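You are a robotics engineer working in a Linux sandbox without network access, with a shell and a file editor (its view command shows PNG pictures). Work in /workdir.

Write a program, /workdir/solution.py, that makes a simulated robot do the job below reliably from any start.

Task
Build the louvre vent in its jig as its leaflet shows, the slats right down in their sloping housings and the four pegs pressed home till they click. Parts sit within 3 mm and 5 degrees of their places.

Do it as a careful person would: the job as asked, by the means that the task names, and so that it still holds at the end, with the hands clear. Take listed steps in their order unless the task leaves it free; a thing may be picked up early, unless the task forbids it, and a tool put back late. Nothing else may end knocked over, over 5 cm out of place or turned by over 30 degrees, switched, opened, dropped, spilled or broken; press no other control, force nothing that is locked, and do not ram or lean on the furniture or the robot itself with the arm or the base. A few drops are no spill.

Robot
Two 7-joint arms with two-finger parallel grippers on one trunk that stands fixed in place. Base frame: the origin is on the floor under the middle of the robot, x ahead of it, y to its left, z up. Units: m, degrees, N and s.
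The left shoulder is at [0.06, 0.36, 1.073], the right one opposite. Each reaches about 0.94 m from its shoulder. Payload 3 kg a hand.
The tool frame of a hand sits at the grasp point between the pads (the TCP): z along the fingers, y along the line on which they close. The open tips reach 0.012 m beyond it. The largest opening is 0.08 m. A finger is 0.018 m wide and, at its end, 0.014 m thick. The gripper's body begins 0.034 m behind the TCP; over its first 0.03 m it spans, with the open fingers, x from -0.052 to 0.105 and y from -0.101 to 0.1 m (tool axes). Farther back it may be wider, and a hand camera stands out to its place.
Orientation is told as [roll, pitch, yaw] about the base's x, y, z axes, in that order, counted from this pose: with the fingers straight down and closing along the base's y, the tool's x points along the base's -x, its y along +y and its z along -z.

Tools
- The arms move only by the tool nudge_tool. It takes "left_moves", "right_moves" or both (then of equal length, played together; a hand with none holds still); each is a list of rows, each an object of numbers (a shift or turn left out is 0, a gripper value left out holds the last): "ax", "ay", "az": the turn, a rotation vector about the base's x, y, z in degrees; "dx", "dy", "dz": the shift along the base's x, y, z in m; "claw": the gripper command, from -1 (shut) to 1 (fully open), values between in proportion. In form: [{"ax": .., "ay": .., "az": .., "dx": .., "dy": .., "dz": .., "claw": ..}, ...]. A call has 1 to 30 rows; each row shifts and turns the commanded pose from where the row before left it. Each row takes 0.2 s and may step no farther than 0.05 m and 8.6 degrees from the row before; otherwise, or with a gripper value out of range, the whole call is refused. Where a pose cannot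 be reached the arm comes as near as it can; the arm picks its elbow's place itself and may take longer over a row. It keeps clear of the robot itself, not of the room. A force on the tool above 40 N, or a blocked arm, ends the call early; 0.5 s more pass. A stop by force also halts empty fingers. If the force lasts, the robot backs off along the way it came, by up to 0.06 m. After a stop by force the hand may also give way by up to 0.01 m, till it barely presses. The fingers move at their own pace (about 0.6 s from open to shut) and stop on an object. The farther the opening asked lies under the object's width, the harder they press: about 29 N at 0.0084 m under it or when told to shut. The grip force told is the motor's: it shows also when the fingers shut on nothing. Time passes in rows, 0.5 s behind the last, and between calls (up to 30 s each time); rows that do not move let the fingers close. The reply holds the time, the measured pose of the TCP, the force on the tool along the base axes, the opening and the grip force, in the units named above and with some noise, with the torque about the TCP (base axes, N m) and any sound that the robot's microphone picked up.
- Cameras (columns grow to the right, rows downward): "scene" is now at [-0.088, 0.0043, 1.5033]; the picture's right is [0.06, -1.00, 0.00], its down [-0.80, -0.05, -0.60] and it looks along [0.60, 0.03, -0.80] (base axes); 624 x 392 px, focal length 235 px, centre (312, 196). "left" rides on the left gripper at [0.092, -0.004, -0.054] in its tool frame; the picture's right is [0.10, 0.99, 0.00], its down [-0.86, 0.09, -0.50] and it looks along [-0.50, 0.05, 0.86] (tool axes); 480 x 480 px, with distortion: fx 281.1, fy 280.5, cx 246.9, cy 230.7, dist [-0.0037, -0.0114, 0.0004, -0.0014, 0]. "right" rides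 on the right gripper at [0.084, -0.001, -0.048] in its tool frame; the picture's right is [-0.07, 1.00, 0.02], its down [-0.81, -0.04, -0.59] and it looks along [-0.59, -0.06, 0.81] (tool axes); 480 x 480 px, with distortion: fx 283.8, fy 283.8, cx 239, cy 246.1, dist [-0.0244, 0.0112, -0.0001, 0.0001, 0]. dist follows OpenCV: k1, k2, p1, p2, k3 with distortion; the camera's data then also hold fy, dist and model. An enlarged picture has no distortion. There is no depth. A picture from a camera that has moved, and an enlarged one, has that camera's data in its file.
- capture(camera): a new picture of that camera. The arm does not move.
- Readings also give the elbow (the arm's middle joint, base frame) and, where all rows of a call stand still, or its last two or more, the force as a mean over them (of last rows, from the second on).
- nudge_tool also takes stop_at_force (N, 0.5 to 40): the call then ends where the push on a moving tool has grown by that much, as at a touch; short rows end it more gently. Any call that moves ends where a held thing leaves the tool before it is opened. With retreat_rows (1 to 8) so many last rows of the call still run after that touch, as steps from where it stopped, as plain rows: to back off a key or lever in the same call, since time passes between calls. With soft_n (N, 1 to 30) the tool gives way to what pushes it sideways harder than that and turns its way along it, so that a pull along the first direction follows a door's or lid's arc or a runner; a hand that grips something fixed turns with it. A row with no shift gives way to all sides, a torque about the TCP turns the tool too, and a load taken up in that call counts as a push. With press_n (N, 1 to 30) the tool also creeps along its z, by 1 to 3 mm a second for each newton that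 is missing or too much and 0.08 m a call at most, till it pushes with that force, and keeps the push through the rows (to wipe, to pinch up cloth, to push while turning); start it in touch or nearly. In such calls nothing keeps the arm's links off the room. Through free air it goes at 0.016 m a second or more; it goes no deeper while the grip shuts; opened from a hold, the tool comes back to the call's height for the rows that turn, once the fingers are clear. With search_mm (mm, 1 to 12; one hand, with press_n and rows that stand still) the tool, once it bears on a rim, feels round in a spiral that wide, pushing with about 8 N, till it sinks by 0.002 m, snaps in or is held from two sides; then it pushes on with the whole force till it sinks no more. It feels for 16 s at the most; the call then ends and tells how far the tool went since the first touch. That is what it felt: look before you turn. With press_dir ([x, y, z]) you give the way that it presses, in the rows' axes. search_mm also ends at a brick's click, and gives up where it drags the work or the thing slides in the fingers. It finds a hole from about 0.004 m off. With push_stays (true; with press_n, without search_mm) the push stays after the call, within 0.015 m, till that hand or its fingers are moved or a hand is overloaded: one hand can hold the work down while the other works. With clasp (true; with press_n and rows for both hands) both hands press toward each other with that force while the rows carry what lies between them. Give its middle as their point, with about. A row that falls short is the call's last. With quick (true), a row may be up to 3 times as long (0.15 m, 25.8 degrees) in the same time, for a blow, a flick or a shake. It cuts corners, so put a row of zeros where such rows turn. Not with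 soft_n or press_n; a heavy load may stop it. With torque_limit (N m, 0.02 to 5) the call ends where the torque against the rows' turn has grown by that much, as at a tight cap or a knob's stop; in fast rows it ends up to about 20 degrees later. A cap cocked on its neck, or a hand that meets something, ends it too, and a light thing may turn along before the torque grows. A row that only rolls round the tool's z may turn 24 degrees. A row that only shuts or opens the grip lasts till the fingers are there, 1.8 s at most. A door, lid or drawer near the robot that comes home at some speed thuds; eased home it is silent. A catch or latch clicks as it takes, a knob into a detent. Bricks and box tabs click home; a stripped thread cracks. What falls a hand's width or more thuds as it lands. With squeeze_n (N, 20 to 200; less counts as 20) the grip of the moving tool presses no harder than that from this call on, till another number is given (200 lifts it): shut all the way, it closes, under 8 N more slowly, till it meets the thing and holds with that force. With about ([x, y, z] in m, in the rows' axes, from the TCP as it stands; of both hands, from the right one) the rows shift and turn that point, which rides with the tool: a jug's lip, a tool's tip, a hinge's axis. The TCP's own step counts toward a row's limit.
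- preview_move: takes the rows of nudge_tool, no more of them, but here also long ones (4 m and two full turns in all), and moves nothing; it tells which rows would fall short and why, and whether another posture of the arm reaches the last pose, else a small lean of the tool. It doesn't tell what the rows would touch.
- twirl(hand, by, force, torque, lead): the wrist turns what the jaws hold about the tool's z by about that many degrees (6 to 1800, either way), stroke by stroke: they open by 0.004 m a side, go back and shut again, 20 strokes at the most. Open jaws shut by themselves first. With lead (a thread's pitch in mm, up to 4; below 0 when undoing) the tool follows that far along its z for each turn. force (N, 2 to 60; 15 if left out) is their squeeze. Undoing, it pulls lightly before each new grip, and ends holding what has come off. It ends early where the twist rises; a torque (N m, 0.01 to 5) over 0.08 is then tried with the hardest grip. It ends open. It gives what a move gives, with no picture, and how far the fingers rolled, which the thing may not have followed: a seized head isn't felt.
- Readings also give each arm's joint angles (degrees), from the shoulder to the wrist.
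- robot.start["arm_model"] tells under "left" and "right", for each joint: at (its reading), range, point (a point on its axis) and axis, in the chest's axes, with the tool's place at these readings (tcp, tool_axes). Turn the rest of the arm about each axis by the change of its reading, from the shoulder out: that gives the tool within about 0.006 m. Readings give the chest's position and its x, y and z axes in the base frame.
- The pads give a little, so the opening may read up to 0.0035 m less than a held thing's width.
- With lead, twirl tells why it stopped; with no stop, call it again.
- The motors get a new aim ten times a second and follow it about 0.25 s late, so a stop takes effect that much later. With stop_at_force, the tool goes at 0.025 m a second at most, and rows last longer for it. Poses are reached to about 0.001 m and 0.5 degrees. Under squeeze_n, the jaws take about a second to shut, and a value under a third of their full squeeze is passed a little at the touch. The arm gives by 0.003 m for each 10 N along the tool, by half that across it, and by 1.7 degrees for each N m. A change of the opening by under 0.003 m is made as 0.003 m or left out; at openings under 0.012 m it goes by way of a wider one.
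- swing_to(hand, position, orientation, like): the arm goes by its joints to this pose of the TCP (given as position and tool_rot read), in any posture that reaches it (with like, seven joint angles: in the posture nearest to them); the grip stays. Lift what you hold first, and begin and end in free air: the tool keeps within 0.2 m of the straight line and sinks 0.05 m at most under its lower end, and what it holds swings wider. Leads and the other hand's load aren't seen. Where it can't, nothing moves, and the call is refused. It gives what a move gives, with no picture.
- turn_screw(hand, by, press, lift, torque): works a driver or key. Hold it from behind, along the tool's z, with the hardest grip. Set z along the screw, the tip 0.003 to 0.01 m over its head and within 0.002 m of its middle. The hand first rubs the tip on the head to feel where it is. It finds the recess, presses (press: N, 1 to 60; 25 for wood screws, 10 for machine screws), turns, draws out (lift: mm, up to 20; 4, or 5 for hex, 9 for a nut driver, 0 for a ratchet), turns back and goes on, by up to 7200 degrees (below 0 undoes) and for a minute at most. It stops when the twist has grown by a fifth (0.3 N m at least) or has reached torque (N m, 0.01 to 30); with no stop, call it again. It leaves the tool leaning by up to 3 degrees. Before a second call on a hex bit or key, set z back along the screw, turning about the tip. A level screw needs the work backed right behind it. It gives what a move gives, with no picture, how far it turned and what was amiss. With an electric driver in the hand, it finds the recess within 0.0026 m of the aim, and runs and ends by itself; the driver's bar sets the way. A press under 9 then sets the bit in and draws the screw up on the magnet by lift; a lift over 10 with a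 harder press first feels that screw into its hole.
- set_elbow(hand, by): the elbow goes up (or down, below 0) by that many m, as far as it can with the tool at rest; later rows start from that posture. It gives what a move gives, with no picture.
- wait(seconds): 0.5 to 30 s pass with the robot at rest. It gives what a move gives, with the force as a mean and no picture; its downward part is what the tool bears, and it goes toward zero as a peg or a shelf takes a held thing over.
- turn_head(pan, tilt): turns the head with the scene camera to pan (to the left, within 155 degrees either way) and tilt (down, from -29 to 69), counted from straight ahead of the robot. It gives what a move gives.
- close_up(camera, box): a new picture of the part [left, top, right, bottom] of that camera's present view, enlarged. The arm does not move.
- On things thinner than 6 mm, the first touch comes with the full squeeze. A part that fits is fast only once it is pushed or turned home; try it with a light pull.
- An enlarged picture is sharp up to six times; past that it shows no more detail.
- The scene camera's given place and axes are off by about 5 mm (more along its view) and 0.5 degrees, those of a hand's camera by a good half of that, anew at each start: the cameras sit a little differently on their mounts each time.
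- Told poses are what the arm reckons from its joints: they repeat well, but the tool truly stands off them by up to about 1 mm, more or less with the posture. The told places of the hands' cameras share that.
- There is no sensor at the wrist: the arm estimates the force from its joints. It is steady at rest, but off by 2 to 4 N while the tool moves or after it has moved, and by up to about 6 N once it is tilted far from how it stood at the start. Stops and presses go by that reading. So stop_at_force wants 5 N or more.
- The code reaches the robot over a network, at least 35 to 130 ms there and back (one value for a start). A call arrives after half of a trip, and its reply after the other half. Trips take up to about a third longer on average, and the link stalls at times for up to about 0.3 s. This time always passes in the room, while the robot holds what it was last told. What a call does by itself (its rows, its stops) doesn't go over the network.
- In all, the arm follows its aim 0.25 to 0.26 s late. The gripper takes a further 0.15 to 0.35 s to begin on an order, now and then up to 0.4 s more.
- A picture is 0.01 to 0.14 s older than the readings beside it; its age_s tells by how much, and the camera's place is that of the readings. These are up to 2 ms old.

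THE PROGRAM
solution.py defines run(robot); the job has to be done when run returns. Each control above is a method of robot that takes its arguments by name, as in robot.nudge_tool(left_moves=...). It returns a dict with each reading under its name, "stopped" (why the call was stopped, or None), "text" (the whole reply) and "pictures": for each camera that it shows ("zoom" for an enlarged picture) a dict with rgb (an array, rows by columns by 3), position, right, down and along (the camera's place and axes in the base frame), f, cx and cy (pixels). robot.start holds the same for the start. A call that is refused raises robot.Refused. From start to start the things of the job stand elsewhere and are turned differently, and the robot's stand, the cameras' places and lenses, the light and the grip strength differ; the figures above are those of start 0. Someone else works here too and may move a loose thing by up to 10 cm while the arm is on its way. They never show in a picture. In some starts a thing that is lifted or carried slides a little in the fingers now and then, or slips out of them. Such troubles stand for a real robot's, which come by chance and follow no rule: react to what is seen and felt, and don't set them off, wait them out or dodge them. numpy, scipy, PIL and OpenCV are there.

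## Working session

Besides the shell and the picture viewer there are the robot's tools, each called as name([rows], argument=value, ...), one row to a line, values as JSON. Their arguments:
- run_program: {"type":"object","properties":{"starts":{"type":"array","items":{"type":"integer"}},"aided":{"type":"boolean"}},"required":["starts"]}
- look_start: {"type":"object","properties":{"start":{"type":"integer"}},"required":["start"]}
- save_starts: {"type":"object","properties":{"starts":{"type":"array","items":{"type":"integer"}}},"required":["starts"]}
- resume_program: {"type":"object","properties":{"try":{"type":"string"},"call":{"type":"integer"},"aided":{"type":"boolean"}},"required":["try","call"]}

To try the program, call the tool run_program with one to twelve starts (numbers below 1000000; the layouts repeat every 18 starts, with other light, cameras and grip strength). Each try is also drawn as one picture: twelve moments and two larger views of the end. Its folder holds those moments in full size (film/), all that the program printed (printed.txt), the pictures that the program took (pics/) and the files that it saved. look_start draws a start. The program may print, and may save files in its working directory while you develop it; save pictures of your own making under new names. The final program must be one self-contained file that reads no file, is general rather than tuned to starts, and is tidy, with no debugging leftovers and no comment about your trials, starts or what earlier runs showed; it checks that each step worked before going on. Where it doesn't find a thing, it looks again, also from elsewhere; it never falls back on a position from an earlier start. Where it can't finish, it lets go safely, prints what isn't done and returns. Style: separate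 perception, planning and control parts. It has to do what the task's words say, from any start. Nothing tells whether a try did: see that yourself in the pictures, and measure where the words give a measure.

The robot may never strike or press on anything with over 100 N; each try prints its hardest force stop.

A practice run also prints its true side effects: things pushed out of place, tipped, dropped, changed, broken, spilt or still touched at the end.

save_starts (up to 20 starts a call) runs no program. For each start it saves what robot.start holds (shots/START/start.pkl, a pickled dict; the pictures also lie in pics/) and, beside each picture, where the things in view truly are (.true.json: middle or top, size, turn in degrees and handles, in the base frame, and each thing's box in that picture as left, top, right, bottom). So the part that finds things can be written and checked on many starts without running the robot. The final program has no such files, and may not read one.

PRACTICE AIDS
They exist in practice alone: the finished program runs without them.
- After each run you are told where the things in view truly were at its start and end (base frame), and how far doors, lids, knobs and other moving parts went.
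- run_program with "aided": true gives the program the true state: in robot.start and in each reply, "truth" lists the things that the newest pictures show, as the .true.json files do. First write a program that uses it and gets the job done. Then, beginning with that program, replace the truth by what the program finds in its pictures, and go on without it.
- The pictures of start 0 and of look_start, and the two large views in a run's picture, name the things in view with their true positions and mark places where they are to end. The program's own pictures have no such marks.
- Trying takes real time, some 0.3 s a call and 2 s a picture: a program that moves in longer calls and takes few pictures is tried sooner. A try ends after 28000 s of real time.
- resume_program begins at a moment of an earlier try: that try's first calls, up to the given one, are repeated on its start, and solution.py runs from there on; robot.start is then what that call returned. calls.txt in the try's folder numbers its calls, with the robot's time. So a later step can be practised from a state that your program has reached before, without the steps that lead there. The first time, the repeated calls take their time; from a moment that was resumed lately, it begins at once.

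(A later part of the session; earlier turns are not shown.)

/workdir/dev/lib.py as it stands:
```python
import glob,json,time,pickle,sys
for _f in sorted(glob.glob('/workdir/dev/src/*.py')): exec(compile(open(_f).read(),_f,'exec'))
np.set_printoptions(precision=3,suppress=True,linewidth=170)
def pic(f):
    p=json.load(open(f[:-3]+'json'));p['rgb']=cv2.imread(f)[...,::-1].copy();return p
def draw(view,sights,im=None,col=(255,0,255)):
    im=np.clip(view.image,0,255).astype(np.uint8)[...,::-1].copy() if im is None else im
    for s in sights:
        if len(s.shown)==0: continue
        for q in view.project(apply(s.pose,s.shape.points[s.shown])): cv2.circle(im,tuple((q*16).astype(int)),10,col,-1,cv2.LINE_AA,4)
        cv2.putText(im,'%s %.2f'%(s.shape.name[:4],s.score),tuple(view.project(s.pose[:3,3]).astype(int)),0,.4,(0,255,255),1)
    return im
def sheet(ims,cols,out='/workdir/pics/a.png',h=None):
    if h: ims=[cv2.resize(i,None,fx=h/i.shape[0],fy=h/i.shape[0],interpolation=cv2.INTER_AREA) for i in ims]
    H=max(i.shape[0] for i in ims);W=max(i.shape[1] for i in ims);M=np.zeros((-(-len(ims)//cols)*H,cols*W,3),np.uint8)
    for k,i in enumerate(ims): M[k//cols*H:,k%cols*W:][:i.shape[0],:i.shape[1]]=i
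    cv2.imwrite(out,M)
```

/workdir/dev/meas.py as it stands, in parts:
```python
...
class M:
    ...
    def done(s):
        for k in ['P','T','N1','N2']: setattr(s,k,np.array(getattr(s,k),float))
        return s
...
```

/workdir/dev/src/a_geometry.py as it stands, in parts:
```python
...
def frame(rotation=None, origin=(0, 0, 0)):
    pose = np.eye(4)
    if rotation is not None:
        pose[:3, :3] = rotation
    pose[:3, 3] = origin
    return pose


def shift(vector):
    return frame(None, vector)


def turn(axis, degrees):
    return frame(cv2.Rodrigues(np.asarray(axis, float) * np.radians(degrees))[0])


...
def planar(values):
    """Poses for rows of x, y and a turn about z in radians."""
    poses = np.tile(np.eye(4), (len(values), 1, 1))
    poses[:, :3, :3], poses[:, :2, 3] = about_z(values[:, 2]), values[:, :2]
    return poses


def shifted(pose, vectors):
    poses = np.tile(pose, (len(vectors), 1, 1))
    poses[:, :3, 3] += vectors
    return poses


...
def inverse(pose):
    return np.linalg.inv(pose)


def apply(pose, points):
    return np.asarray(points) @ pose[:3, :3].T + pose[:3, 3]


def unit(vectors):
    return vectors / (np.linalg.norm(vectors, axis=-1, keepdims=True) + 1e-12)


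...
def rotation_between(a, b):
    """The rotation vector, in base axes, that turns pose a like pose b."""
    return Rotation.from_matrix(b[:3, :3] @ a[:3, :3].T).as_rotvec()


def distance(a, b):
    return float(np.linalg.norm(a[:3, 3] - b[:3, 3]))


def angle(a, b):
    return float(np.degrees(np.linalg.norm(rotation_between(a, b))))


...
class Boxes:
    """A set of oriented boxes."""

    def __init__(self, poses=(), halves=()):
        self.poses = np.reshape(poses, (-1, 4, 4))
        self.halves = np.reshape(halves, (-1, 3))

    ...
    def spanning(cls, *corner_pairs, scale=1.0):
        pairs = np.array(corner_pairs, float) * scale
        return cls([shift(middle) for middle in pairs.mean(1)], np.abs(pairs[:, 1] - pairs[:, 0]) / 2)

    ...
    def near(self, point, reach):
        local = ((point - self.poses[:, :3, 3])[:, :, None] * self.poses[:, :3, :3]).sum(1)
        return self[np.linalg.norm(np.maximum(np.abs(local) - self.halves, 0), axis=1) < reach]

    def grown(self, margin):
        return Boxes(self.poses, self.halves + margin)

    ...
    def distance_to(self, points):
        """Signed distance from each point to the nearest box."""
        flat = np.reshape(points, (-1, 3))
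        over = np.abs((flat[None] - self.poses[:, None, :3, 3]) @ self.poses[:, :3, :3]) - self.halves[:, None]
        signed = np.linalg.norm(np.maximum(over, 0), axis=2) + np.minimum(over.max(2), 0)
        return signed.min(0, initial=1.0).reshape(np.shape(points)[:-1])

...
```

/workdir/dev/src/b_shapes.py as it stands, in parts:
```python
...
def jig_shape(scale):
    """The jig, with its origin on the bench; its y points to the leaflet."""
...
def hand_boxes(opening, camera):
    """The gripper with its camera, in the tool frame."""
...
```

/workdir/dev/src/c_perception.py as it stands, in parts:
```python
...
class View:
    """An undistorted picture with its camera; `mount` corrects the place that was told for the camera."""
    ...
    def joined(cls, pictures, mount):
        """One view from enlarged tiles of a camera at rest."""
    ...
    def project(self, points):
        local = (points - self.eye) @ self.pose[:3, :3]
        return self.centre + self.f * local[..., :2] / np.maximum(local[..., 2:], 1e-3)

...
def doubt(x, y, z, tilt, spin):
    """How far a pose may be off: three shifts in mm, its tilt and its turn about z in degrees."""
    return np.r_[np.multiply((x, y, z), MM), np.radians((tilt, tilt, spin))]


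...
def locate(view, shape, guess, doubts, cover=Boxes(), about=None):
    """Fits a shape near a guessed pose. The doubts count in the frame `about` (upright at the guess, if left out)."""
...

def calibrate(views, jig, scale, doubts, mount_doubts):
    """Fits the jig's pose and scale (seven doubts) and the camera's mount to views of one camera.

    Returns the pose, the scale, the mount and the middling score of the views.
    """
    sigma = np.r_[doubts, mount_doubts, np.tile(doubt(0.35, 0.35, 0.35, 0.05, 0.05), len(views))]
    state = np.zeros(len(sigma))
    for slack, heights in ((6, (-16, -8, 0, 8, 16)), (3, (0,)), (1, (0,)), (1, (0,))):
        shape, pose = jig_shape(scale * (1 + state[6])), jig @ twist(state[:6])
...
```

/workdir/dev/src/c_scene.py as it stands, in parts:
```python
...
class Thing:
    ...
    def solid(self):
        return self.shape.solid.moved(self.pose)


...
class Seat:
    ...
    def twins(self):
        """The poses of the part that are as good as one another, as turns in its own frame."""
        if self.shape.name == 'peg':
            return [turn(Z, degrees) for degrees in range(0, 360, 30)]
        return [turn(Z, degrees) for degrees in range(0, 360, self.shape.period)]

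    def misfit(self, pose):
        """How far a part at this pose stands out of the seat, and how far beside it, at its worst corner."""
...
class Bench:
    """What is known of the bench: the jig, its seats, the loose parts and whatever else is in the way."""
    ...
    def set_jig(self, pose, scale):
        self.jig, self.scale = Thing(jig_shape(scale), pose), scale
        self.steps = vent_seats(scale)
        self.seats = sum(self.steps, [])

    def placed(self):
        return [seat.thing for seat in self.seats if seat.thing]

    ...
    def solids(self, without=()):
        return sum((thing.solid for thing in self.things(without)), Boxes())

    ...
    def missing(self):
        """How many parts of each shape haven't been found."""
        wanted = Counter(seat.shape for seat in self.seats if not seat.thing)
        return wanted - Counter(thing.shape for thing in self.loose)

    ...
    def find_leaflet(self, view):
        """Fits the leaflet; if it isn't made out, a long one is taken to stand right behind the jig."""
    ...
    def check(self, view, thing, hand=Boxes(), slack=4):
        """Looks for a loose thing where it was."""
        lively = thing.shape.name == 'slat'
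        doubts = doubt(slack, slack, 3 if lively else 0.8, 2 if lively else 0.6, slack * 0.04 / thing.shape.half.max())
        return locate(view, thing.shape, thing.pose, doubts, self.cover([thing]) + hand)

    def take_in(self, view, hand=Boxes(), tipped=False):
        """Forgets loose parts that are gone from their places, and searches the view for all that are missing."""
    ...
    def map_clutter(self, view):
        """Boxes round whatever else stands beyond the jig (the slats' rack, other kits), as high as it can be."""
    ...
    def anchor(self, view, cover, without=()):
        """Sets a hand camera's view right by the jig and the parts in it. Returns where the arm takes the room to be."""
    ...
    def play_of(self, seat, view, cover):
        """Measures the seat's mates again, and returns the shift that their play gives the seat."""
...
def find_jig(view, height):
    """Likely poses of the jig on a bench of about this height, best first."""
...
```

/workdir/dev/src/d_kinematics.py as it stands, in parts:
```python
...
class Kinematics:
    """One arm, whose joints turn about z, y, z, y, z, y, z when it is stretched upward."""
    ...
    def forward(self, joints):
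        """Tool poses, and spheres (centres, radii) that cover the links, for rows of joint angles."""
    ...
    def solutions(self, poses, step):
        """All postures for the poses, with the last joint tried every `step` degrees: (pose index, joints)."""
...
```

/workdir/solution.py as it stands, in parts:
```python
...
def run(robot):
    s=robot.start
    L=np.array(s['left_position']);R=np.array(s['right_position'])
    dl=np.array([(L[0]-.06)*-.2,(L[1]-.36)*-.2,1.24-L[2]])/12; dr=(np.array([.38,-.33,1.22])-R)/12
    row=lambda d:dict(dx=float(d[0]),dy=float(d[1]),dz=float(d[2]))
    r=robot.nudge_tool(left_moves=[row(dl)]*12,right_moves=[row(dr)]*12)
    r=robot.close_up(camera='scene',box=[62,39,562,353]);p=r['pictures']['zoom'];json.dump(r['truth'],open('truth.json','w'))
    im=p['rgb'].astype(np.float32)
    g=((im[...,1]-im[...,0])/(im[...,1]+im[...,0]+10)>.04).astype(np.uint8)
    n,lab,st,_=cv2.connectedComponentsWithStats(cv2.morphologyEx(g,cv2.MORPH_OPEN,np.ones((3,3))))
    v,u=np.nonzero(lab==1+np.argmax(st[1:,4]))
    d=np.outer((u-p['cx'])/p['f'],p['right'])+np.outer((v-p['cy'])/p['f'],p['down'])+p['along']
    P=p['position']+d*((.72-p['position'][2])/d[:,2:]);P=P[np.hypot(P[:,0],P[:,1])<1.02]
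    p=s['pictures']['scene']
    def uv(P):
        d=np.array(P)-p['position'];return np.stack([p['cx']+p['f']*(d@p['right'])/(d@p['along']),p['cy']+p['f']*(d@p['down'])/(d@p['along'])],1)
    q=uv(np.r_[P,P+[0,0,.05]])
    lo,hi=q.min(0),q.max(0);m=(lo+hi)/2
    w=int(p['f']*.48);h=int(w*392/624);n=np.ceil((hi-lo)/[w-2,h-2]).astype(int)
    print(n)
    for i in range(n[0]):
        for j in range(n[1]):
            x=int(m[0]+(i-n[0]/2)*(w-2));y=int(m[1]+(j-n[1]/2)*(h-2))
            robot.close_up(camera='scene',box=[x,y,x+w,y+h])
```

View /workdir/pics/a.png

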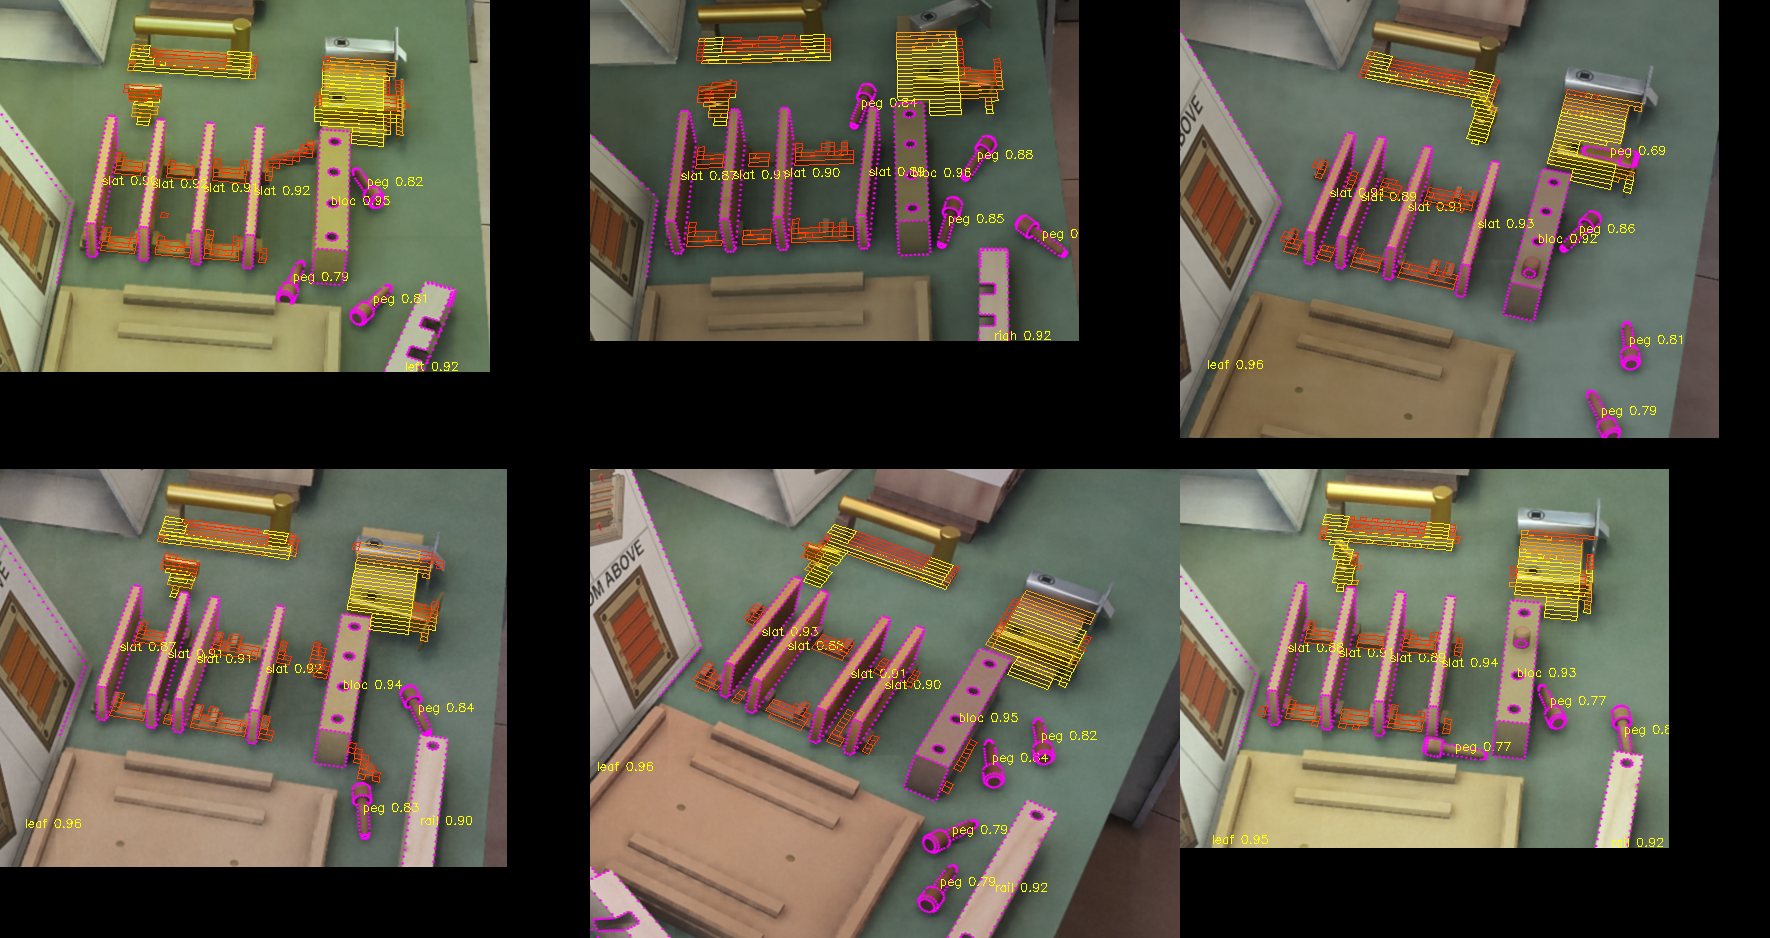

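```bash
cd /workdir/dev; cat > src/e_planning.py <<'E'
@dataclass(eq=False)
class Grip:
    """The tool's pose in a part's frame. Only a firm grip will do for bringing the part into its seat."""
    pose: np.ndarray
    width: float
    cost: float
    firm: bool = True


@dataclass(eq=False)
class Landing:
    """Where a part is let go: in a seat, `rise` short of its end, or on a free spot of the bench."""
    pose: np.ndarray
    way: np.ndarray
    cost: float = 0.0
    rise: float = 0.0
    seat: Seat = None

    @property
    def hover(self):
        """How far before the end of its way the part is first held."""
        return max(self.seat.depth + 25 * MM, 50 * MM) if self.seat else HOVER


@dataclass(eq=False)
class Move:
    """One part taken from where it is to a landing, with the arm's postures over both places."""
    cost: float
    arm: 'Arm'
    thing: Thing
    grip: Grip
    landing: Landing
    over_part: np.ndarray
    over_landing: np.ndarray


HOVER = 0.07            # over a part, for the last look at it
EASE = 4.5 * MM         # the least opening over a part's width
WIDE = 0.08


def downward(closing, pitch):
    """A tool that points down and closes along this line; a pitch above zero lifts its camera."""
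    x = unit(np.cross(closing, -Z))
    return frame(np.column_stack([x, closing, np.cross(x, closing)])) @ turn(Y, pitch)


def grips_for(thing):
    """Ways to take a part as it lies."""
    shape, axes, middle = thing.shape, thing.pose[:3, :3].T, thing.pose[:3, 3]
    grips = []

    def add(closing, spot, lowest, width, cost, pitches, firm=True):
        for flip, pitch in itertools.product((1, -1), pitches):
            tool = downward(closing * flip, pitch)
            under = np.abs(tool[2, :3]) @ (9 * MM, (width + EASE) / 2 + 12 * MM, TIP)
            tool[:3, 3] = (spot - 3 * MM * tool[:3, 2]) * (1, 1, 0) + Z * (lowest + under)
            lean = (pitch / (90 if shape.name == 'peg' else 35)) ** 2
            grips.append(Grip(inverse(thing.pose) @ tool, width, cost + lean, firm))

    if shape.name == 'peg':
        u, head = shape.unit, middle + axes[2] * 17.5 * shape.unit
        if abs(axes[2, 2]) > 0.7:
            top, width = (head, 14 * u) if axes[2, 2] > 0 else (2 * middle - head, 8 * u)
            for degrees in range(0, 180, 30):
                add(turn(Z, degrees)[:3, 1] @ axes, top, top[2] - 5 * u, width, 0, (-20, 0, 20, 40))
            return grips
        across, lowest = unit(np.cross(axes[2], Z)), head[2] - 7.6 * u + 1.3 * MM
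        for roll in (0, -12, 12):
            add(apply(turn(axes[2], roll), across), head, lowest, 14 * u, abs(roll) / 12, (-15, 0, 15, 30, 42))
        add(across, middle - axes[2] * 4 * u, lowest, 8 * u, 1.5, (-15, 0, 15, 30), False)
        add(np.cross(Z, across), middle, lowest, 50 * u, 1.5, (-15, 0, 15, 30), False)
        return grips
    height = np.abs(axes[:, 2]) @ shape.half
    for axis in np.flatnonzero((np.abs(axes[:, 2]) < 0.7) & (shape.half < 0.03)):
        along, half = axes[shape.half.argmax()], shape.half.max()
        places = [(k * 11 * shape.unit, abs(k) <= 4) for k in range(-5, 6)]
        if 'stile' not in shape.name:
            places += [(end * (half + over * MM), False) for end in (1, -1) for over in (-6, 0, 4)]
        depths = {'slat': (15, 11), 'rail': (18, 10)}.get(shape.name, (20,))
        for (offset, firm), (rank, depth) in itertools.product(places, enumerate(depths)):
            spot = middle + along * offset
            thick = height - abs(along[2]) * half
            add(axes[axis], spot, spot[2] + max(thick - depth * MM, 1.3 * MM - thick), 2 * shape.half[axis],
                (offset / 0.05) ** 2 + 0.4 * rank, (-24, -12, 0, 12, 24, 36), firm)
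    return grips


def landings_in(seat, jig):
    """Ways to leave a part in its seat. Where the hand has no room, the part goes the last of the way by itself."""
    ways = {'slat': [(0, rise) for rise in (3, 8, 13, 18, 23)], 'peg': [(0, 18), (0, 24)],
            'rail': [(0, 0), (0, 5), (0, 9), (0, 13), (2, 13), (4, 13), (5.5, 14), (7, 14)]}
    landings = []
    for lean, rise in ways.get(seat.shape.name, [(0, 0)]):
        pivot = seat.pose[:3, 3] + (Z * 20 - seat.open_side * 11) * seat.shape.unit
        leaning = shift(pivot) @ turn(np.cross(seat.open_side, Z), lean) @ shift(-pivot)
        pose = jig @ leaning @ shift(seat.way * rise * seat.shape.unit) @ seat.pose
        landings += [Landing(pose @ twin, jig[:3, :3] @ seat.way, rise / 25 + lean / 6, rise * seat.shape.unit, seat)
                     for twin in seat.twins()]
    return landings


class Planner:
    """Chooses arms, grips, postures and paths. It moves nothing."""

    def __init__(self, bench, arms):
        self.bench, self.arms = bench, arms

    def other(self, arm):
        return self.arms[1 - self.arms.index(arm)]

    def tall(self, arm):
        """What the arm's links can meet: the tall things, and the other arm in its parking place."""
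        other = self.other(arm)
        poses, centres, radii = other.kinematics.forward(other.parking)
        links = Boxes(shifted(np.eye(4), centres[0]), np.outer(radii, (0.85, 0.85, 0.85)))
        return self.bench.tall() + links + Boxes(poses[0] @ shift((0.03, 0, -0.06)), (0.09, 0.1, 0.075))

    def link_gaps(self, arm, joints, tall):
        _, centres, radii = arm.kinematics.forward(joints)
        over_bench = centres[..., 2] - self.bench.jig.pose[2, 3] - 0.05
        return (np.minimum(tall.distance_to(centres), over_bench) - radii).min(1)

    def postures(self, arm, poses, like=None):
        """The best posture for each tool pose, and its cost (infinite where there is none)."""
        costs, best = np.full(len(poses), np.inf), np.zeros((len(poses), 7))
        index, joints = arm.kinematics.solutions(poses, 5 if len(poses) > 5 else 1.5)
        strain = arm.kinematics.strain(joints) + (0 if like is None else (((joints - like) / 25) ** 2).sum(1))
        order = np.lexsort((strain, index))
        index, joints, strain, tall = index[order], joints[order], strain[order], self.tall(arm)
        rank = np.arange(len(index)) - np.searchsorted(index, index)
        for batch in (rank == 0, (rank % 2 == 1) & (rank < 40)):
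            tried = np.flatnonzero(batch & (strain < costs[index]) & ((strain < 9) | (like is not None)))
            gaps = self.link_gaps(arm, joints[tried], tall)
            total = strain[tried] + np.where(gaps > 0.008, 2 * np.maximum(0, 1 - gaps / 0.05) ** 2, np.inf)
            np.minimum.at(costs, index[tried], total)
            winners = tried[total == costs[index[tried]]]
            best[index[winners]] = joints[winners]
        return costs, best

    def hand_gaps(self, hand, poses, way, obstacles):
        """The hand's least gap to the obstacles as it comes to each pose against `way`; below zero it can't."""
        lowest = (hand.corners().reshape(-1, 3) @ poses[:, 2, :3].T).min(0) + poses[:, 2, 3]
        gaps = np.where(lowest > self.bench.jig.pose[2, 3], 6 * MM, -1.0)
        for back in (0, 0.012, 0.026, 0.045, 0.07):
            free = np.flatnonzero(gaps > -MM)
            if len(free):
                moved = shift(way * back) @ poses[free]
                gaps[free] = np.minimum(gaps[free], hand.gaps(moved, obstacles, 6 * MM))
        return gaps + MM

    def access(self, arm, poses, openings, way, obstacles):
        """The cost of bringing the hand to each pose, and the posture there."""
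        costs, joints = np.full(len(poses), np.inf), np.zeros((len(poses), 7))
        gaps, openings = np.zeros(len(poses)), np.broadcast_to(openings, len(poses))
        for opening in np.unique(openings):
            same = openings == opening
            gaps[same] = self.hand_gaps(arm.hand(opening), poses[same], way, obstacles)
        free = gaps > 0
        if free.any():
            costs[free], joints[free] = self.postures(arm, poses[free])
        return costs + 4 * (1 - gaps / (7 * MM)) ** 2, joints

    def grip_costs(self, arm, grips, places, way, obstacles):
        """`access` for every place of a part (rows) with every grip (columns)."""
        poses = (np.reshape(places, (-1, 1, 4, 4)) @ np.reshape([g.pose for g in grips], (-1, 4, 4))).reshape(-1, 4, 4)
        openings = np.tile([g.width + EASE for g in grips], len(places))
        costs, joints = self.access(arm, poses, openings, way, obstacles.near(places[0][:3, 3], 0.24))
        return costs.reshape(len(places), len(grips)), joints.reshape(len(places), len(grips), 7)

    def backed_off(self, arm, joints, vector):
        """The nearest posture with the tool shifted, or None."""
        costs, found = self.postures(arm, shift(vector) @ arm.kinematics.forward(joints)[0], joints)
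        return found[0] if np.isfinite(costs[0]) and np.abs(found[0] - joints).max() < 45 else None

    def takings(self, thing, obstacles):
        """For each arm, the best grips with which it can take the part: (arm, grips, costs, postures)."""
        grips, result = grips_for(thing), []
        for arm in self.arms:
            (costs,), (joints,) = self.grip_costs(arm, grips, [thing.pose], Z, obstacles)
            costs = costs + [g.cost for g in grips] + (0 if arm.at_work else 0.3)
            chosen = [i for i in np.argsort(costs)[:70] if np.isfinite(costs[i])]
            if chosen:
                result.append((arm, [grips[i] for i in chosen], costs[chosen], joints[chosen]))
        return result

    def best_move(self, thing, takings, landings, obstacles):
        """The cheapest move of a part to one of the landings, which all come in the same way; or None."""
        best, way = None, landings[0].way
        for arm, grips, take_costs, take_joints in takings:
            costs, joints = self.grip_costs(arm, grips, [landing.pose for landing in landings], way, obstacles)
            costs += take_costs + np.abs(joints - take_joints).max(2) / 400 + [[landing.cost] for landing in landings]
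            if landings[0].seat:
                costs[:, [not grip.firm for grip in grips]] = np.inf
            for flat in np.argsort(costs, axis=None)[:8]:
                row, column = divmod(flat, len(grips))
                if costs[row, column] >= (best.cost if best else np.inf):
                    break
                landing = landings[row]
                over_part = self.backed_off(arm, take_joints[column], Z * HOVER)
                over_landing = self.backed_off(arm, joints[row, column], way * (landing.hover - landing.rise))
                if over_part is not None and over_landing is not None:
                    best = Move(costs[row, column], arm, thing, grips[column], landing, over_part, over_landing)
        return best

    def free_spots(self, thing, obstacles):
        """Groups of poses in which the part can be put down, a group for each spot, the roomiest first."""
        shape, jig, groups = thing.shape, self.bench.jig.pose, []
        rest = shape.rests[0] if shape.name == 'peg' else shift(Z * shape.half[2])
        spots = list(itertools.product((-0.19, -0.24, -0.28, -0.15), (-0.1, -0.03, -0.18, 0.02)))
        if shape.name == 'peg':
            spots += [(x, -0.19) for x in (-0.08, 0.0, 0.08, 0.16)]
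        for x, y in spots:
            poses = jig @ planar(np.array([(x, y, k * np.pi / 4) for k in range(8)])) @ rest
            gaps = shape.solid.gaps(poses, obstacles, 0.04)
            on_top = [BENCH_TOP.moved(jig).distance_to(shape.solid.grown(0.012).moved(pose).corners() * (1, 1, 0)
                                                       + Z * jig[2, 3]).max() < MM for pose in poses]
            usable = (gaps > 0.02) & on_top
            if usable.any():
                groups.append((gaps[usable].sum(), poses[usable]))
        return [poses for _, poses in sorted(groups, key=lambda group: -group[0])]

    def move_for_new_grip(self, thing, takings, seat, obstacles):
        """The cheapest move to a free spot from which the part can then be brought into the seat; or None."""
        groups, landings = self.free_spots(thing, obstacles), landings_in(seat, self.bench.jig.pose)
        if not groups or not takings:
            return None
        grips, onward = [g for g in grips_for(Thing(thing.shape, groups[0][0])) if g.firm], []
        for arm in self.arms:
            costs, _ = self.grip_costs(arm, grips, [landing.pose for landing in landings], landings[0].way, obstacles)
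            costs = (costs + [[landing.cost] for landing in landings]).min(0) + [g.cost for g in grips]
            chosen = np.argsort(costs)[:8]
            onward.append((arm, [grips[i] for i in chosen], costs[chosen]))
        takings, moves = [(arm, *(column[:16] for column in rest)) for arm, *rest in takings], []
        for poses in groups:
            later = np.min([(self.grip_costs(arm, chosen, poses, Z, obstacles)[0] + costs).min(1)
                            for arm, chosen, costs in onward], axis=0)
            move = self.best_move(thing, takings, [Landing(pose, Z, cost) for pose, cost in zip(poses, later)], obstacles)
            moves += [move] if move else []
            if len(moves) == 4:
                break
        return min(moves, key=lambda m: m.cost, default=None)

    def move_toward(self, seats, ignored=()):
        """The best next move for one of the seats, as if the ignored things weren't there; or None."""
        moves, tried = [], []
        for thing in self.bench.loose:
            fitting = [seat for seat in seats if seat.shape is thing.shape]
            if fitting and thing not in ignored:
                obstacles = self.bench.obstacles([thing, *ignored])
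                takings = self.takings(thing, obstacles)
                tried.append((thing, takings, fitting[0], obstacles))
                moves.append(self.best_move(thing, takings, landings_in(fitting[0], self.bench.jig.pose), obstacles))
        if not any(move and move.cost < 7 for move in moves):
            moves += [self.move_for_new_grip(*case) for case in tried]
        return min(filter(None, moves), key=lambda m: m.cost, default=None)

    def move_aside(self, thing, takings=None):
        """The cheapest move of a part to a free spot; or None."""
        obstacles = self.bench.obstacles([thing])
        takings = self.takings(thing, obstacles) if takings is None else takings
        moves = [self.best_move(thing, takings, [Landing(pose, Z) for pose in poses], obstacles)
                 for poses in self.free_spots(thing, obstacles)[:6]]
        return min(filter(None, moves), key=lambda m: m.cost, default=None)

    def next_move(self, seats):
        """A move toward one of the seats or, where a loose part is badly in the way, one that clears it off."""
        move = self.move_toward(seats)
        if move and move.cost < 10:
            return move
        wanted = [t for t in self.bench.loose if any(t.shape is seat.shape for seat in seats)]
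        places = [t.pose for t in wanted] + [self.bench.jig.pose @ seat.pose for seat in seats]
        for thing in sorted(self.bench.loose, key=lambda t: min(distance(t.pose, place) for place in places)):
            if thing not in wanted and thing.shape.name != 'peg':
                then = self.move_toward(seats, [thing])
                aside = then and (not move or then.cost < move.cost - 3) and self.move_aside(thing)
                if aside:
                    return aside
        return move

    def opening_for(self, arm, pose, width, way, obstacles):
        """The widest useful opening for which the fingers have room at this pose."""
        gaps = {extra: self.hand_gaps(arm.hand(width + extra), pose[None], way, obstacles)[0]
                for extra in (14 * MM, 10 * MM, 7 * MM, EASE)}
        return width + next(extra for extra, gap in gaps.items() if gap >= min(gaps[EASE], 3 * MM) - 0.1 * MM)

    def pressing(self, seat):
        """Where shut fingertips press a part home: (arm, tool pose when it is home, posture before the press)."""
        home, way = self.bench.jig.pose @ seat.pose, self.bench.jig.pose[:3, :3] @ seat.way
        top = home @ shift(Z * seat.shape.half[2]) @ turn(X, 180)
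        leans = [(0, X)] + [(degrees, axis) for degrees in (-12, 12) for axis in (X, Y)]
        cases = list(itertools.product(range(0, 360, 15 if seat.shape.name == 'peg' else 90), leans))
        poses = np.array([top @ turn(Z, about) @ turn(axis, lean) @ shift(-Z * TIP) for about, (lean, axis) in cases])
        options = []
        for arm in self.arms:
            costs, joints = self.access(arm, poses, 0.0, way, self.bench.obstacles([seat.thing]))
            costs += [abs(lean) / 6 + (0 if arm.at_work else 2) for _, (lean, _) in cases]
            options += [(costs[i], arm, poses[i], joints[i]) for i in np.argsort(costs)[:4] if np.isfinite(costs[i])]
        for _, arm, pose, joints in sorted(options, key=lambda option: option[0]):
            before = self.backed_off(arm, joints, way * PRESS_HOVER)
            if before is not None:
                return arm, pose, before
        raise Setback(f'no hand can press the {seat.name}')

    def viewpoint(self, arm, target, reach, headings, pitches):
        """The easiest posture that aims the hand's camera at a point from `reach` away: (cost, posture)."""
        poses = []
        for degrees, pitch in itertools.product(headings, pitches):
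            tool = downward((self.bench.jig.pose @ turn(Z, degrees))[:3, 1], pitch)
            poses.append(shift(target - apply(tool @ arm.camera, Z * reach)) @ tool)
        costs, joints = self.access(arm, np.array(poses), WIDE, Z * 0, self.bench.obstacles().grown(0.02))
        return costs.min(), joints[costs.argmin()]

    def parking(self, arm):
        """A posture high up at the arm's own side, out of the head camera's view of the bench."""
        side = np.sign(arm.kinematics.shoulder[1])
        places = np.array([(x, side * y, 1.24) for y in (0.38, 0.33, 0.28, 0.23, 0.18) for x in (0.4, 0.46, 0.52)])
        costs, joints = self.access(arm, shifted(downward(Y, 0), places), WIDE, Z * 0, self.bench.tall().grown(0.04))
        costs -= 12 * np.abs(places[:, 1])
        return joints[costs.argmin()] if np.isfinite(costs.min()) else arm.joints

    def route(self, arm, goal, load):
        """Postures through which the arm can swing to the goal; `load` is the hand and what it holds."""
        top = BENCH_TOP.moved(self.bench.jig.pose)
        tall = self.tall(arm)
        obstacles = self.bench.solids() + self.bench.clutter + top + tall

        def room(joints):
            poses = arm.kinematics.forward(joints)[0]
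            return poses[:, :3, 3], min(load.gaps(poses, obstacles, 0.012).min(), self.link_gaps(arm, joints, tall).min())

        def free(start, end):
            points, gap = room(np.linspace(start, end, int(np.abs(end - start).max() / 1.5) + 2))
            stray = np.linalg.norm(points - np.linspace(points[0], points[-1], len(points)), axis=1).max()
            return gap >= margin and stray < 0.17 and points[:, 2].min() > min(points[0, 2], points[-1, 2]) - 0.04

        start = arm.joints
        ends, margin = room(np.array([start, goal]))
        margin -= 2 * MM
        if free(start, goal):
            return [goal]
        halfway = (start + goal) / 2
        bulge = ends.mean(0) - arm.kinematics.forward(halfway)[0][0, :3, 3]
        for up, out in ((0.02, 0), (0.05, 0), (0.03, 0.06), (0.1, 0), (0.08, 0.1), (0.16, 0.04), (0.24, 0.1)):
            away = Z * up - self.bench.jig.pose[:3, 1] * out
            first, last = (self.backed_off(arm, joints, away) for joints in (start, goal))
            middle = self.backed_off(arm, halfway, bulge + away)
            for stops in ([middle], [first], [last], [first, last], [first, middle, last]):
                path = [start, *stops, goal]
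                if all(stop is not None for stop in stops) and all(map(free, path, path[1:])):
                    return path[1:]
        raise Setback(f'the {arm.side} arm finds no free way')


PRESS_HOVER = 0.045


E
cat > src/f_control.py <<'E'
# ======================================================================================================
# Control
# ======================================================================================================

class Setback(Exception):
    """Something went otherwise than planned; the step can be tried anew."""


class Rig:
    """The link to the robot, its newest readings and its head camera."""

    def __init__(self, robot):
        self.robot, self.readings = robot, dict(robot.start)
        self.arms = [Arm(self, side) for side in ('left', 'right')]
        self.head_mount = np.eye(4)

    def call(self, control, **arguments):
        try:
            reply = getattr(self.robot, control)(**arguments)
        except self.robot.Refused as refusal:
            raise Setback(f'{control} was refused: {refusal}') from refusal
        self.readings.update(reply)
        return reply

    def enlarged(self, camera, corner, size):
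        box = [int(v) for v in (*corner, *np.add(np.asarray(corner, int), size))]
        return self.call('close_up', camera=camera, box=box)['pictures']['zoom']

    def look(self, points, sharpness):
        """A view of the points from the head, joined from tiles of about this focal length."""
        whole = View(self.robot.start['pictures']['scene'], self.head_mount)
        pixels = np.clip(whole.project(np.reshape(points, (-1, 3))), 0, whole.size)
        tile = (whole.size * min(1.0, whole.f / sharpness)).astype(int)
        counts = np.ceil(np.ptp(pixels, axis=0) / (tile - 2)).astype(int)
        first = (pixels.min(0) + pixels.max(0) - counts * (tile - 2)) / 2
        corners = [np.clip(first + index * (tile - 2), 0, whole.size - tile) for index in np.ndindex(*counts)]
        return View.joined([self.enlarged('scene', corner, tile) for corner in corners], self.head_mount)


class Arm:
    """One arm with its gripper and its camera."""

    ROW = 0.2

    def __init__(self, rig, side):
        self.rig, self.side = rig, side
        start = rig.readings
        chest = frame(np.transpose(start['chest axes']), start['chest position'])
        self.kinematics = Kinematics(start['arm_model'][side], chest)
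        self.lens = View(start['pictures'][side])
        self.camera, self.mount = inverse(self.pose) @ self.lens.told, np.eye(4)
        self.parking, self.at_work, self.calibrated = self.joints, False, False

    def reading(self, name):
        return np.array(self.rig.readings[f'{self.side}_{name}'], float)

    @property
    def pose(self):
        axes = Rotation.from_euler('xyz', self.reading('tool_rot'), degrees=True).as_matrix()
        return frame(axes * (-1, 1, -1), self.reading('position'))

    @property
    def joints(self):
        return self.reading('joint angles')

    @property
    def gap(self):
        return float(self.reading('finger_gap'))

    def hand(self, opening=None):
        return hand_boxes(self.gap if opening is None else opening, self.camera)

    def fingers(self):
        """The boxes of the hand that stand in its camera's view."""
        return self.hand()[5:11].grown(MM).moved(self.pose)

    def rows(self, rows, **options):
        return self.rig.call('nudge_tool', **{f'{self.side}_moves': rows}, **options)

    def move(self, *goals, speed=0.06, guard=None):
        """Goes straight from pose to pose. Returns False if a touch of `guard` newtons or anything else stopped it."""
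        rows = []
        for start, end in zip((self.pose, *goals), goals):
            count = int(max(distance(start, end) / (speed * self.ROW), angle(start, end) / 4)) + 1
            step = np.r_[end[:3, 3] - start[:3, 3], np.degrees(rotation_between(start, end))] / count
            rows += [dict(zip(('dx', 'dy', 'dz', 'ax', 'ay', 'az'), step.tolist()))] * count
        options = {'stop_at_force': guard} if guard else {}
        return not any(self.rows(rows[i:i + 30], **options)['stopped'] for i in range(0, len(rows), 30))

    def move_by(self, vector, **options):
        return self.move(shift(vector) @ self.pose, **options)

    def swing(self, joints):
        pose = self.kinematics.forward(joints)[0][0]
        turned = Rotation.from_matrix(pose[:3, :3] * (-1, 1, -1)).as_euler('xyz', degrees=True)
        reply = self.rig.call('swing_to', hand=self.side, position=pose[:3, 3].tolist(), orientation=turned.tolist(),
                              like=joints.tolist())
        if reply['stopped']:
            raise Setback(f"the {self.side} arm's swing was cut short: {reply['stopped']}")

    def open(self, opening):
        if abs(opening - self.gap) > MM:
            self.rows([{'claw': float(np.clip(opening / 0.04 - 1, -1, 1))}])

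    def shut(self):
        self.rows([{'claw': -1.0}, {}])

    def holds(self, width):
        return width - 4.5 * MM < self.gap < width + 2.5 * MM

    def press(self, force, seconds):
        """Pushes along the fingers. Returns whether a click was heard."""
        return 'click' in self.rows([{}] * round(seconds / self.ROW), press_n=force)['text']

    def look(self, points=None):
        """A view from the hand, once it has come to rest, enlarged to the points if any are given."""
        self.rig.call('wait', seconds=0.6)
        corner, size = np.zeros(2), self.lens.size.min()
        if points is not None:
            self.lens.pose = self.pose @ self.camera
            pixels = np.clip(self.lens.project(np.reshape(points, (-1, 3))), 0, size)
            side = int(np.clip(np.ptp(pixels, axis=0).max(), size / 3, size))
            corner, size = np.clip((pixels.min(0) + pixels.max(0) - side) / 2, 0, size - side), side
        return View(self.rig.enlarged(self.side, corner, size), self.mount)


E
cat > src/g_job.py <<'E'
# ======================================================================================================
# The job
# ======================================================================================================

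class Builder:
    """Works through the leaflet's steps, checking each part before it goes on to the next."""

    def __init__(self, robot):
        self.rig = Rig(robot)
        self.arms = self.rig.arms
        self.bench = self.planner = None
        self.move = self.held = None        # the move under way, and its part's pose in the tool frame

    # ---- finding the work

    def get_ready(self):
        rise = [{'dz': 0.02}] * 11
        self.rig.call('nudge_tool', left_moves=rise, right_moves=rise)
        self.bench = self.find_bench()
        self.planner = Planner(self.bench, self.arms)
        for arm in self.arms:
            arm.parking = arm.joints
        for arm in self.arms:
            arm.parking = self.planner.parking(arm)
            self.travel(arm, arm.parking)
        middle = self.bench.jig.pose[:3, 3]
        first, second = sorted(self.arms, key=lambda arm: np.linalg.norm(arm.kinematics.shoulder - middle))
        self.bench.set_jig(*self.calibrate(first, np.r_[doubt(15, 15, 20, 0.05, 2), 0.04]))
        self.calibrate(second, np.r_[doubt(0.7, 0.7, 0.7, 0.05, 0.1), 0.001])
        self.survey()

    def find_bench(self):
        """Finds the jig with the head camera, roughly: the bench's height is left to the hands' cameras."""
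        for height in (0.72, 0.68, 0.76):
            region = Boxes.spanning(((0.3, -0.55, height), (1.0, 0.55, height))).corners()
            found = []
            for pose in find_jig(self.rig.look(region, 450), height):
                view = self.rig.look(jig_shape(1.15).solid.moved(pose).corners(), 1000)
                found += [locate(view, jig_shape(scale), pose, doubt(6, 6, 0.1, 0.01, 2))
                          for scale in np.arange(0.9, 1.11, 0.015)]
                best = max(found, key=lambda seen: seen.score)
                if best.score > 0.6:
                    bench = Bench(best.pose, best.shape.unit / MM)
                    bench.find_leaflet(view)
                    return bench
        raise Setback('the jig is nowhere to be seen')

    def calibrate(self, arm, doubts):
        """Looks at the jig from several sides to learn how the hand's camera sits. Returns the jig's pose and scale."""
        jig, views = self.bench.jig, []
        for around, pitches in ((0, (0, 8)), (90, (-25, -15, 30)), (180, (0, 8, 20)), (180, (38, 30)), (270, (30, 20)),
                                (0, (-28, -20))):
            cost, joints = self.planner.viewpoint(arm, apply(jig.pose, (0, -0.02, 0.012)), 0.235,
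                                                  range(around - 30, around + 31, 15), pitches)
            views += [joints] if np.isfinite(cost) else []
        views = [self.bring(arm, joints) or arm.look(jig.solid.grown(0.01).corners())
                 for joints in sorted(views, key=lambda joints: joints[6])]
        if len(views) < 2:
            return jig.pose, self.bench.scale
        pose, scale, mount, score = calibrate(views, jig.pose, self.bench.scale, doubts, doubt(2.5, 2.5, 3, 0.35, 0.35))
        if score < 0.5:
            raise Setback(f"the {arm.side} hand's camera doesn't make out the jig")
        arm.mount = mount
        return pose, scale

    def survey(self, tipped=False):
        """Takes stock of the bench with the head camera."""
        for arm in self.arms:
            self.park(arm)
        bench = self.bench
        area = Boxes.spanning(((-0.32, -0.24, 0), (0.42, 0.2, 0.05))).moved(bench.jig.pose)
        view = self.rig.look(area.corners(), 1250)
        if not bench.loose and not bench.placed():
            *_, mount, score = calibrate([view], bench.jig.pose, bench.scale, np.full(7, 1e-5), doubt(5, 5, 8, 0.5, 0.5))
            self.rig.head_mount, view.pose = mount, view.told @ mount
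        bench.find_leaflet(view)
        bench.take_in(view, tipped=tipped)
        bench.map_clutter(view)

    def look_closer(self, shapes):
        """Searches the bench from above with the hands' cameras, till no part of these shapes is missing."""
        for x, y in ((0.21, -0.12), (0.22, 0.01), (0.05, -0.15), (0, 0), (-0.18, -0.12), (-0.2, 0.05)):
            if not any(self.bench.missing()[shape] for shape in shapes):
                break
            target = apply(self.bench.jig.pose, (x, y, 0))
            options = [(*self.planner.viewpoint(arm, target, 0.25, range(0, 360, 30), (0, 15, 30)), arm)
                       for arm in self.arms]
            cost, joints, arm = min(options, key=lambda option: option[0])
            if np.isfinite(cost):
                arm.open(WIDE)
                self.bring(arm, joints)
                self.bench.take_in(arm.look(), arm.fingers(), tipped=True)

    # ---- getting about

    def travel(self, arm, joints):
        load = arm.hand() + (self.move.thing.shape.solid.moved(self.held) if self.move and self.move.arm is arm else Boxes())
        for stop in self.planner.route(arm, joints, load):
            arm.swing(stop)

    def park(self, arm):
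        if arm.at_work:
            self.travel(arm, arm.parking)
            arm.at_work = False

    def bring(self, arm, joints):
        self.park(self.planner.other(arm))
        arm.at_work = True
        self.travel(arm, joints)

    # ---- handling parts

    def take(self, move):
        """Looks at the part from just above it, grips it and lifts it."""
        arm, thing, grip, bench = move.arm, move.thing, move.grip, self.bench
        opening = self.planner.opening_for(arm, thing.pose @ grip.pose, grip.width, Z, bench.obstacles([thing]))
        self.bring(arm, move.over_part)
        arm.open(WIDE)
        seen = bench.check(arm.look(thing.solid.grown(0.02).corners()), thing, arm.fingers())
        if seen.score < 0.55:
            raise Setback(f'the {thing.shape.name} is not where it was seen')
        thing.pose = seen.pose
        goal = thing.pose @ grip.pose
        arm.open(opening)
        arm.move(shift(Z * (HOVER - 0.01)) @ goal)
        arrived = arm.move(shift(Z * 0.022) @ goal, guard=7) and arm.move(goal, speed=0.02, guard=6)
        if not arrived and distance(arm.pose, goal) > 2.5 * MM:
            raise Setback(f'the fingers met something on their way to the {thing.shape.name}')
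        arm.shut()
        if not arm.holds(grip.width):
            arm.open(opening)
            raise Setback(f'the fingers did not get the {thing.shape.name}')
        self.move, self.held = move, centred(inverse(arm.pose) @ thing.pose, grip)
        bench.loose.remove(thing)
        if not arm.move_by(Z * HOVER, guard=15) or not arm.holds(grip.width):
            raise Setback(f'the {thing.shape.name} did not come up freely')

    def sight(self, slack):
        """Measures how the part sits in the fingers, and returns how its landing has shifted for this arm."""
        arm, shape, seat = self.move.arm, self.move.thing.shape, self.move.landing.seat
        if not arm.holds(self.move.grip.width):
            raise Setback(f'the {shape.name} has left the fingers')
        view = arm.look(shape.solid.grown(0.045).moved(arm.pose @ self.held).corners())
        seen = locate(view, shape, arm.pose @ self.held, doubt(slack, slack * 0.7, 0.4, 0.6, slack),
                      arm.fingers() + self.bench.cover(), about=arm.pose @ turn(X, 90))
        if seen.score > 0.4:
            self.held = inverse(arm.pose) @ seen.pose
        if not seat:
            return np.eye(4)
        cover = arm.fingers() + shape.solid.grown(MM).moved(arm.pose @ self.held)
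        return self.bench.anchor(view, cover) @ self.bench.play_of(seat, view, cover)

    def tool_for(self, drift, travel, aside=(0, 0, 0)):
        """The tool pose that holds the part so far before the end of its way."""
        landing = self.move.landing
        return drift @ shift(landing.way * (travel - landing.rise) + aside) @ landing.pose @ inverse(self.held)

    def let_go(self):
        arm, thing, landing = self.move.arm, self.move.thing, self.move.landing
        thing.pose = shift(-landing.way * landing.rise) @ landing.pose
        arm.open(self.planner.opening_for(arm, arm.pose, self.move.grip.width, landing.way, self.bench.obstacles()))
        self.move = self.held = None
        if landing.seat:
            landing.seat.thing = thing
        else:
            self.bench.loose.append(thing)
        arm.move_by(landing.way * (landing.hover - landing.rise))

    def put_down(self):
        """Sets the held part on a free spot of the bench."""
        arm = self.move.arm
        self.bring(arm, self.move.over_landing)
        drift = self.sight(4)
        arm.move(self.tool_for(drift, HOVER - 0.01))
        if arm.move(self.tool_for(drift, 8 * MM), guard=7):
            arm.move(self.tool_for(drift, -0.5 * MM), speed=0.01, guard=5)
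        self.let_go()

    def insert(self):
        """Brings the held part into its seat: it comes in a little toward the open side, then settles."""
        arm, landing = self.move.arm, self.move.landing
        seat, axes = landing.seat, self.bench.jig.pose[:3, :3]
        aside, mouth = axes @ seat.open_side * 1.1 * MM, seat.depth + 4 * MM
        self.bring(arm, self.move.over_landing)
        drift = self.sight(4)
        arm.move(self.tool_for(drift, landing.hover - 8 * MM, aside), guard=8)
        for dodge in ((0, 0), (0, 0), (1, 0), (-1, 0), (0, 1), (0, -1)):
            dodge = (axes @ seat.pose[:3, :2]) @ dodge * MM
            arm.move(self.tool_for(drift, mouth, aside), guard=8)
            drift = self.sight(2)
            arm.move(self.tool_for(drift, seat.depth + MM, aside + dodge),
                     self.tool_for(drift, seat.depth - 3.5 * MM, aside + dodge),
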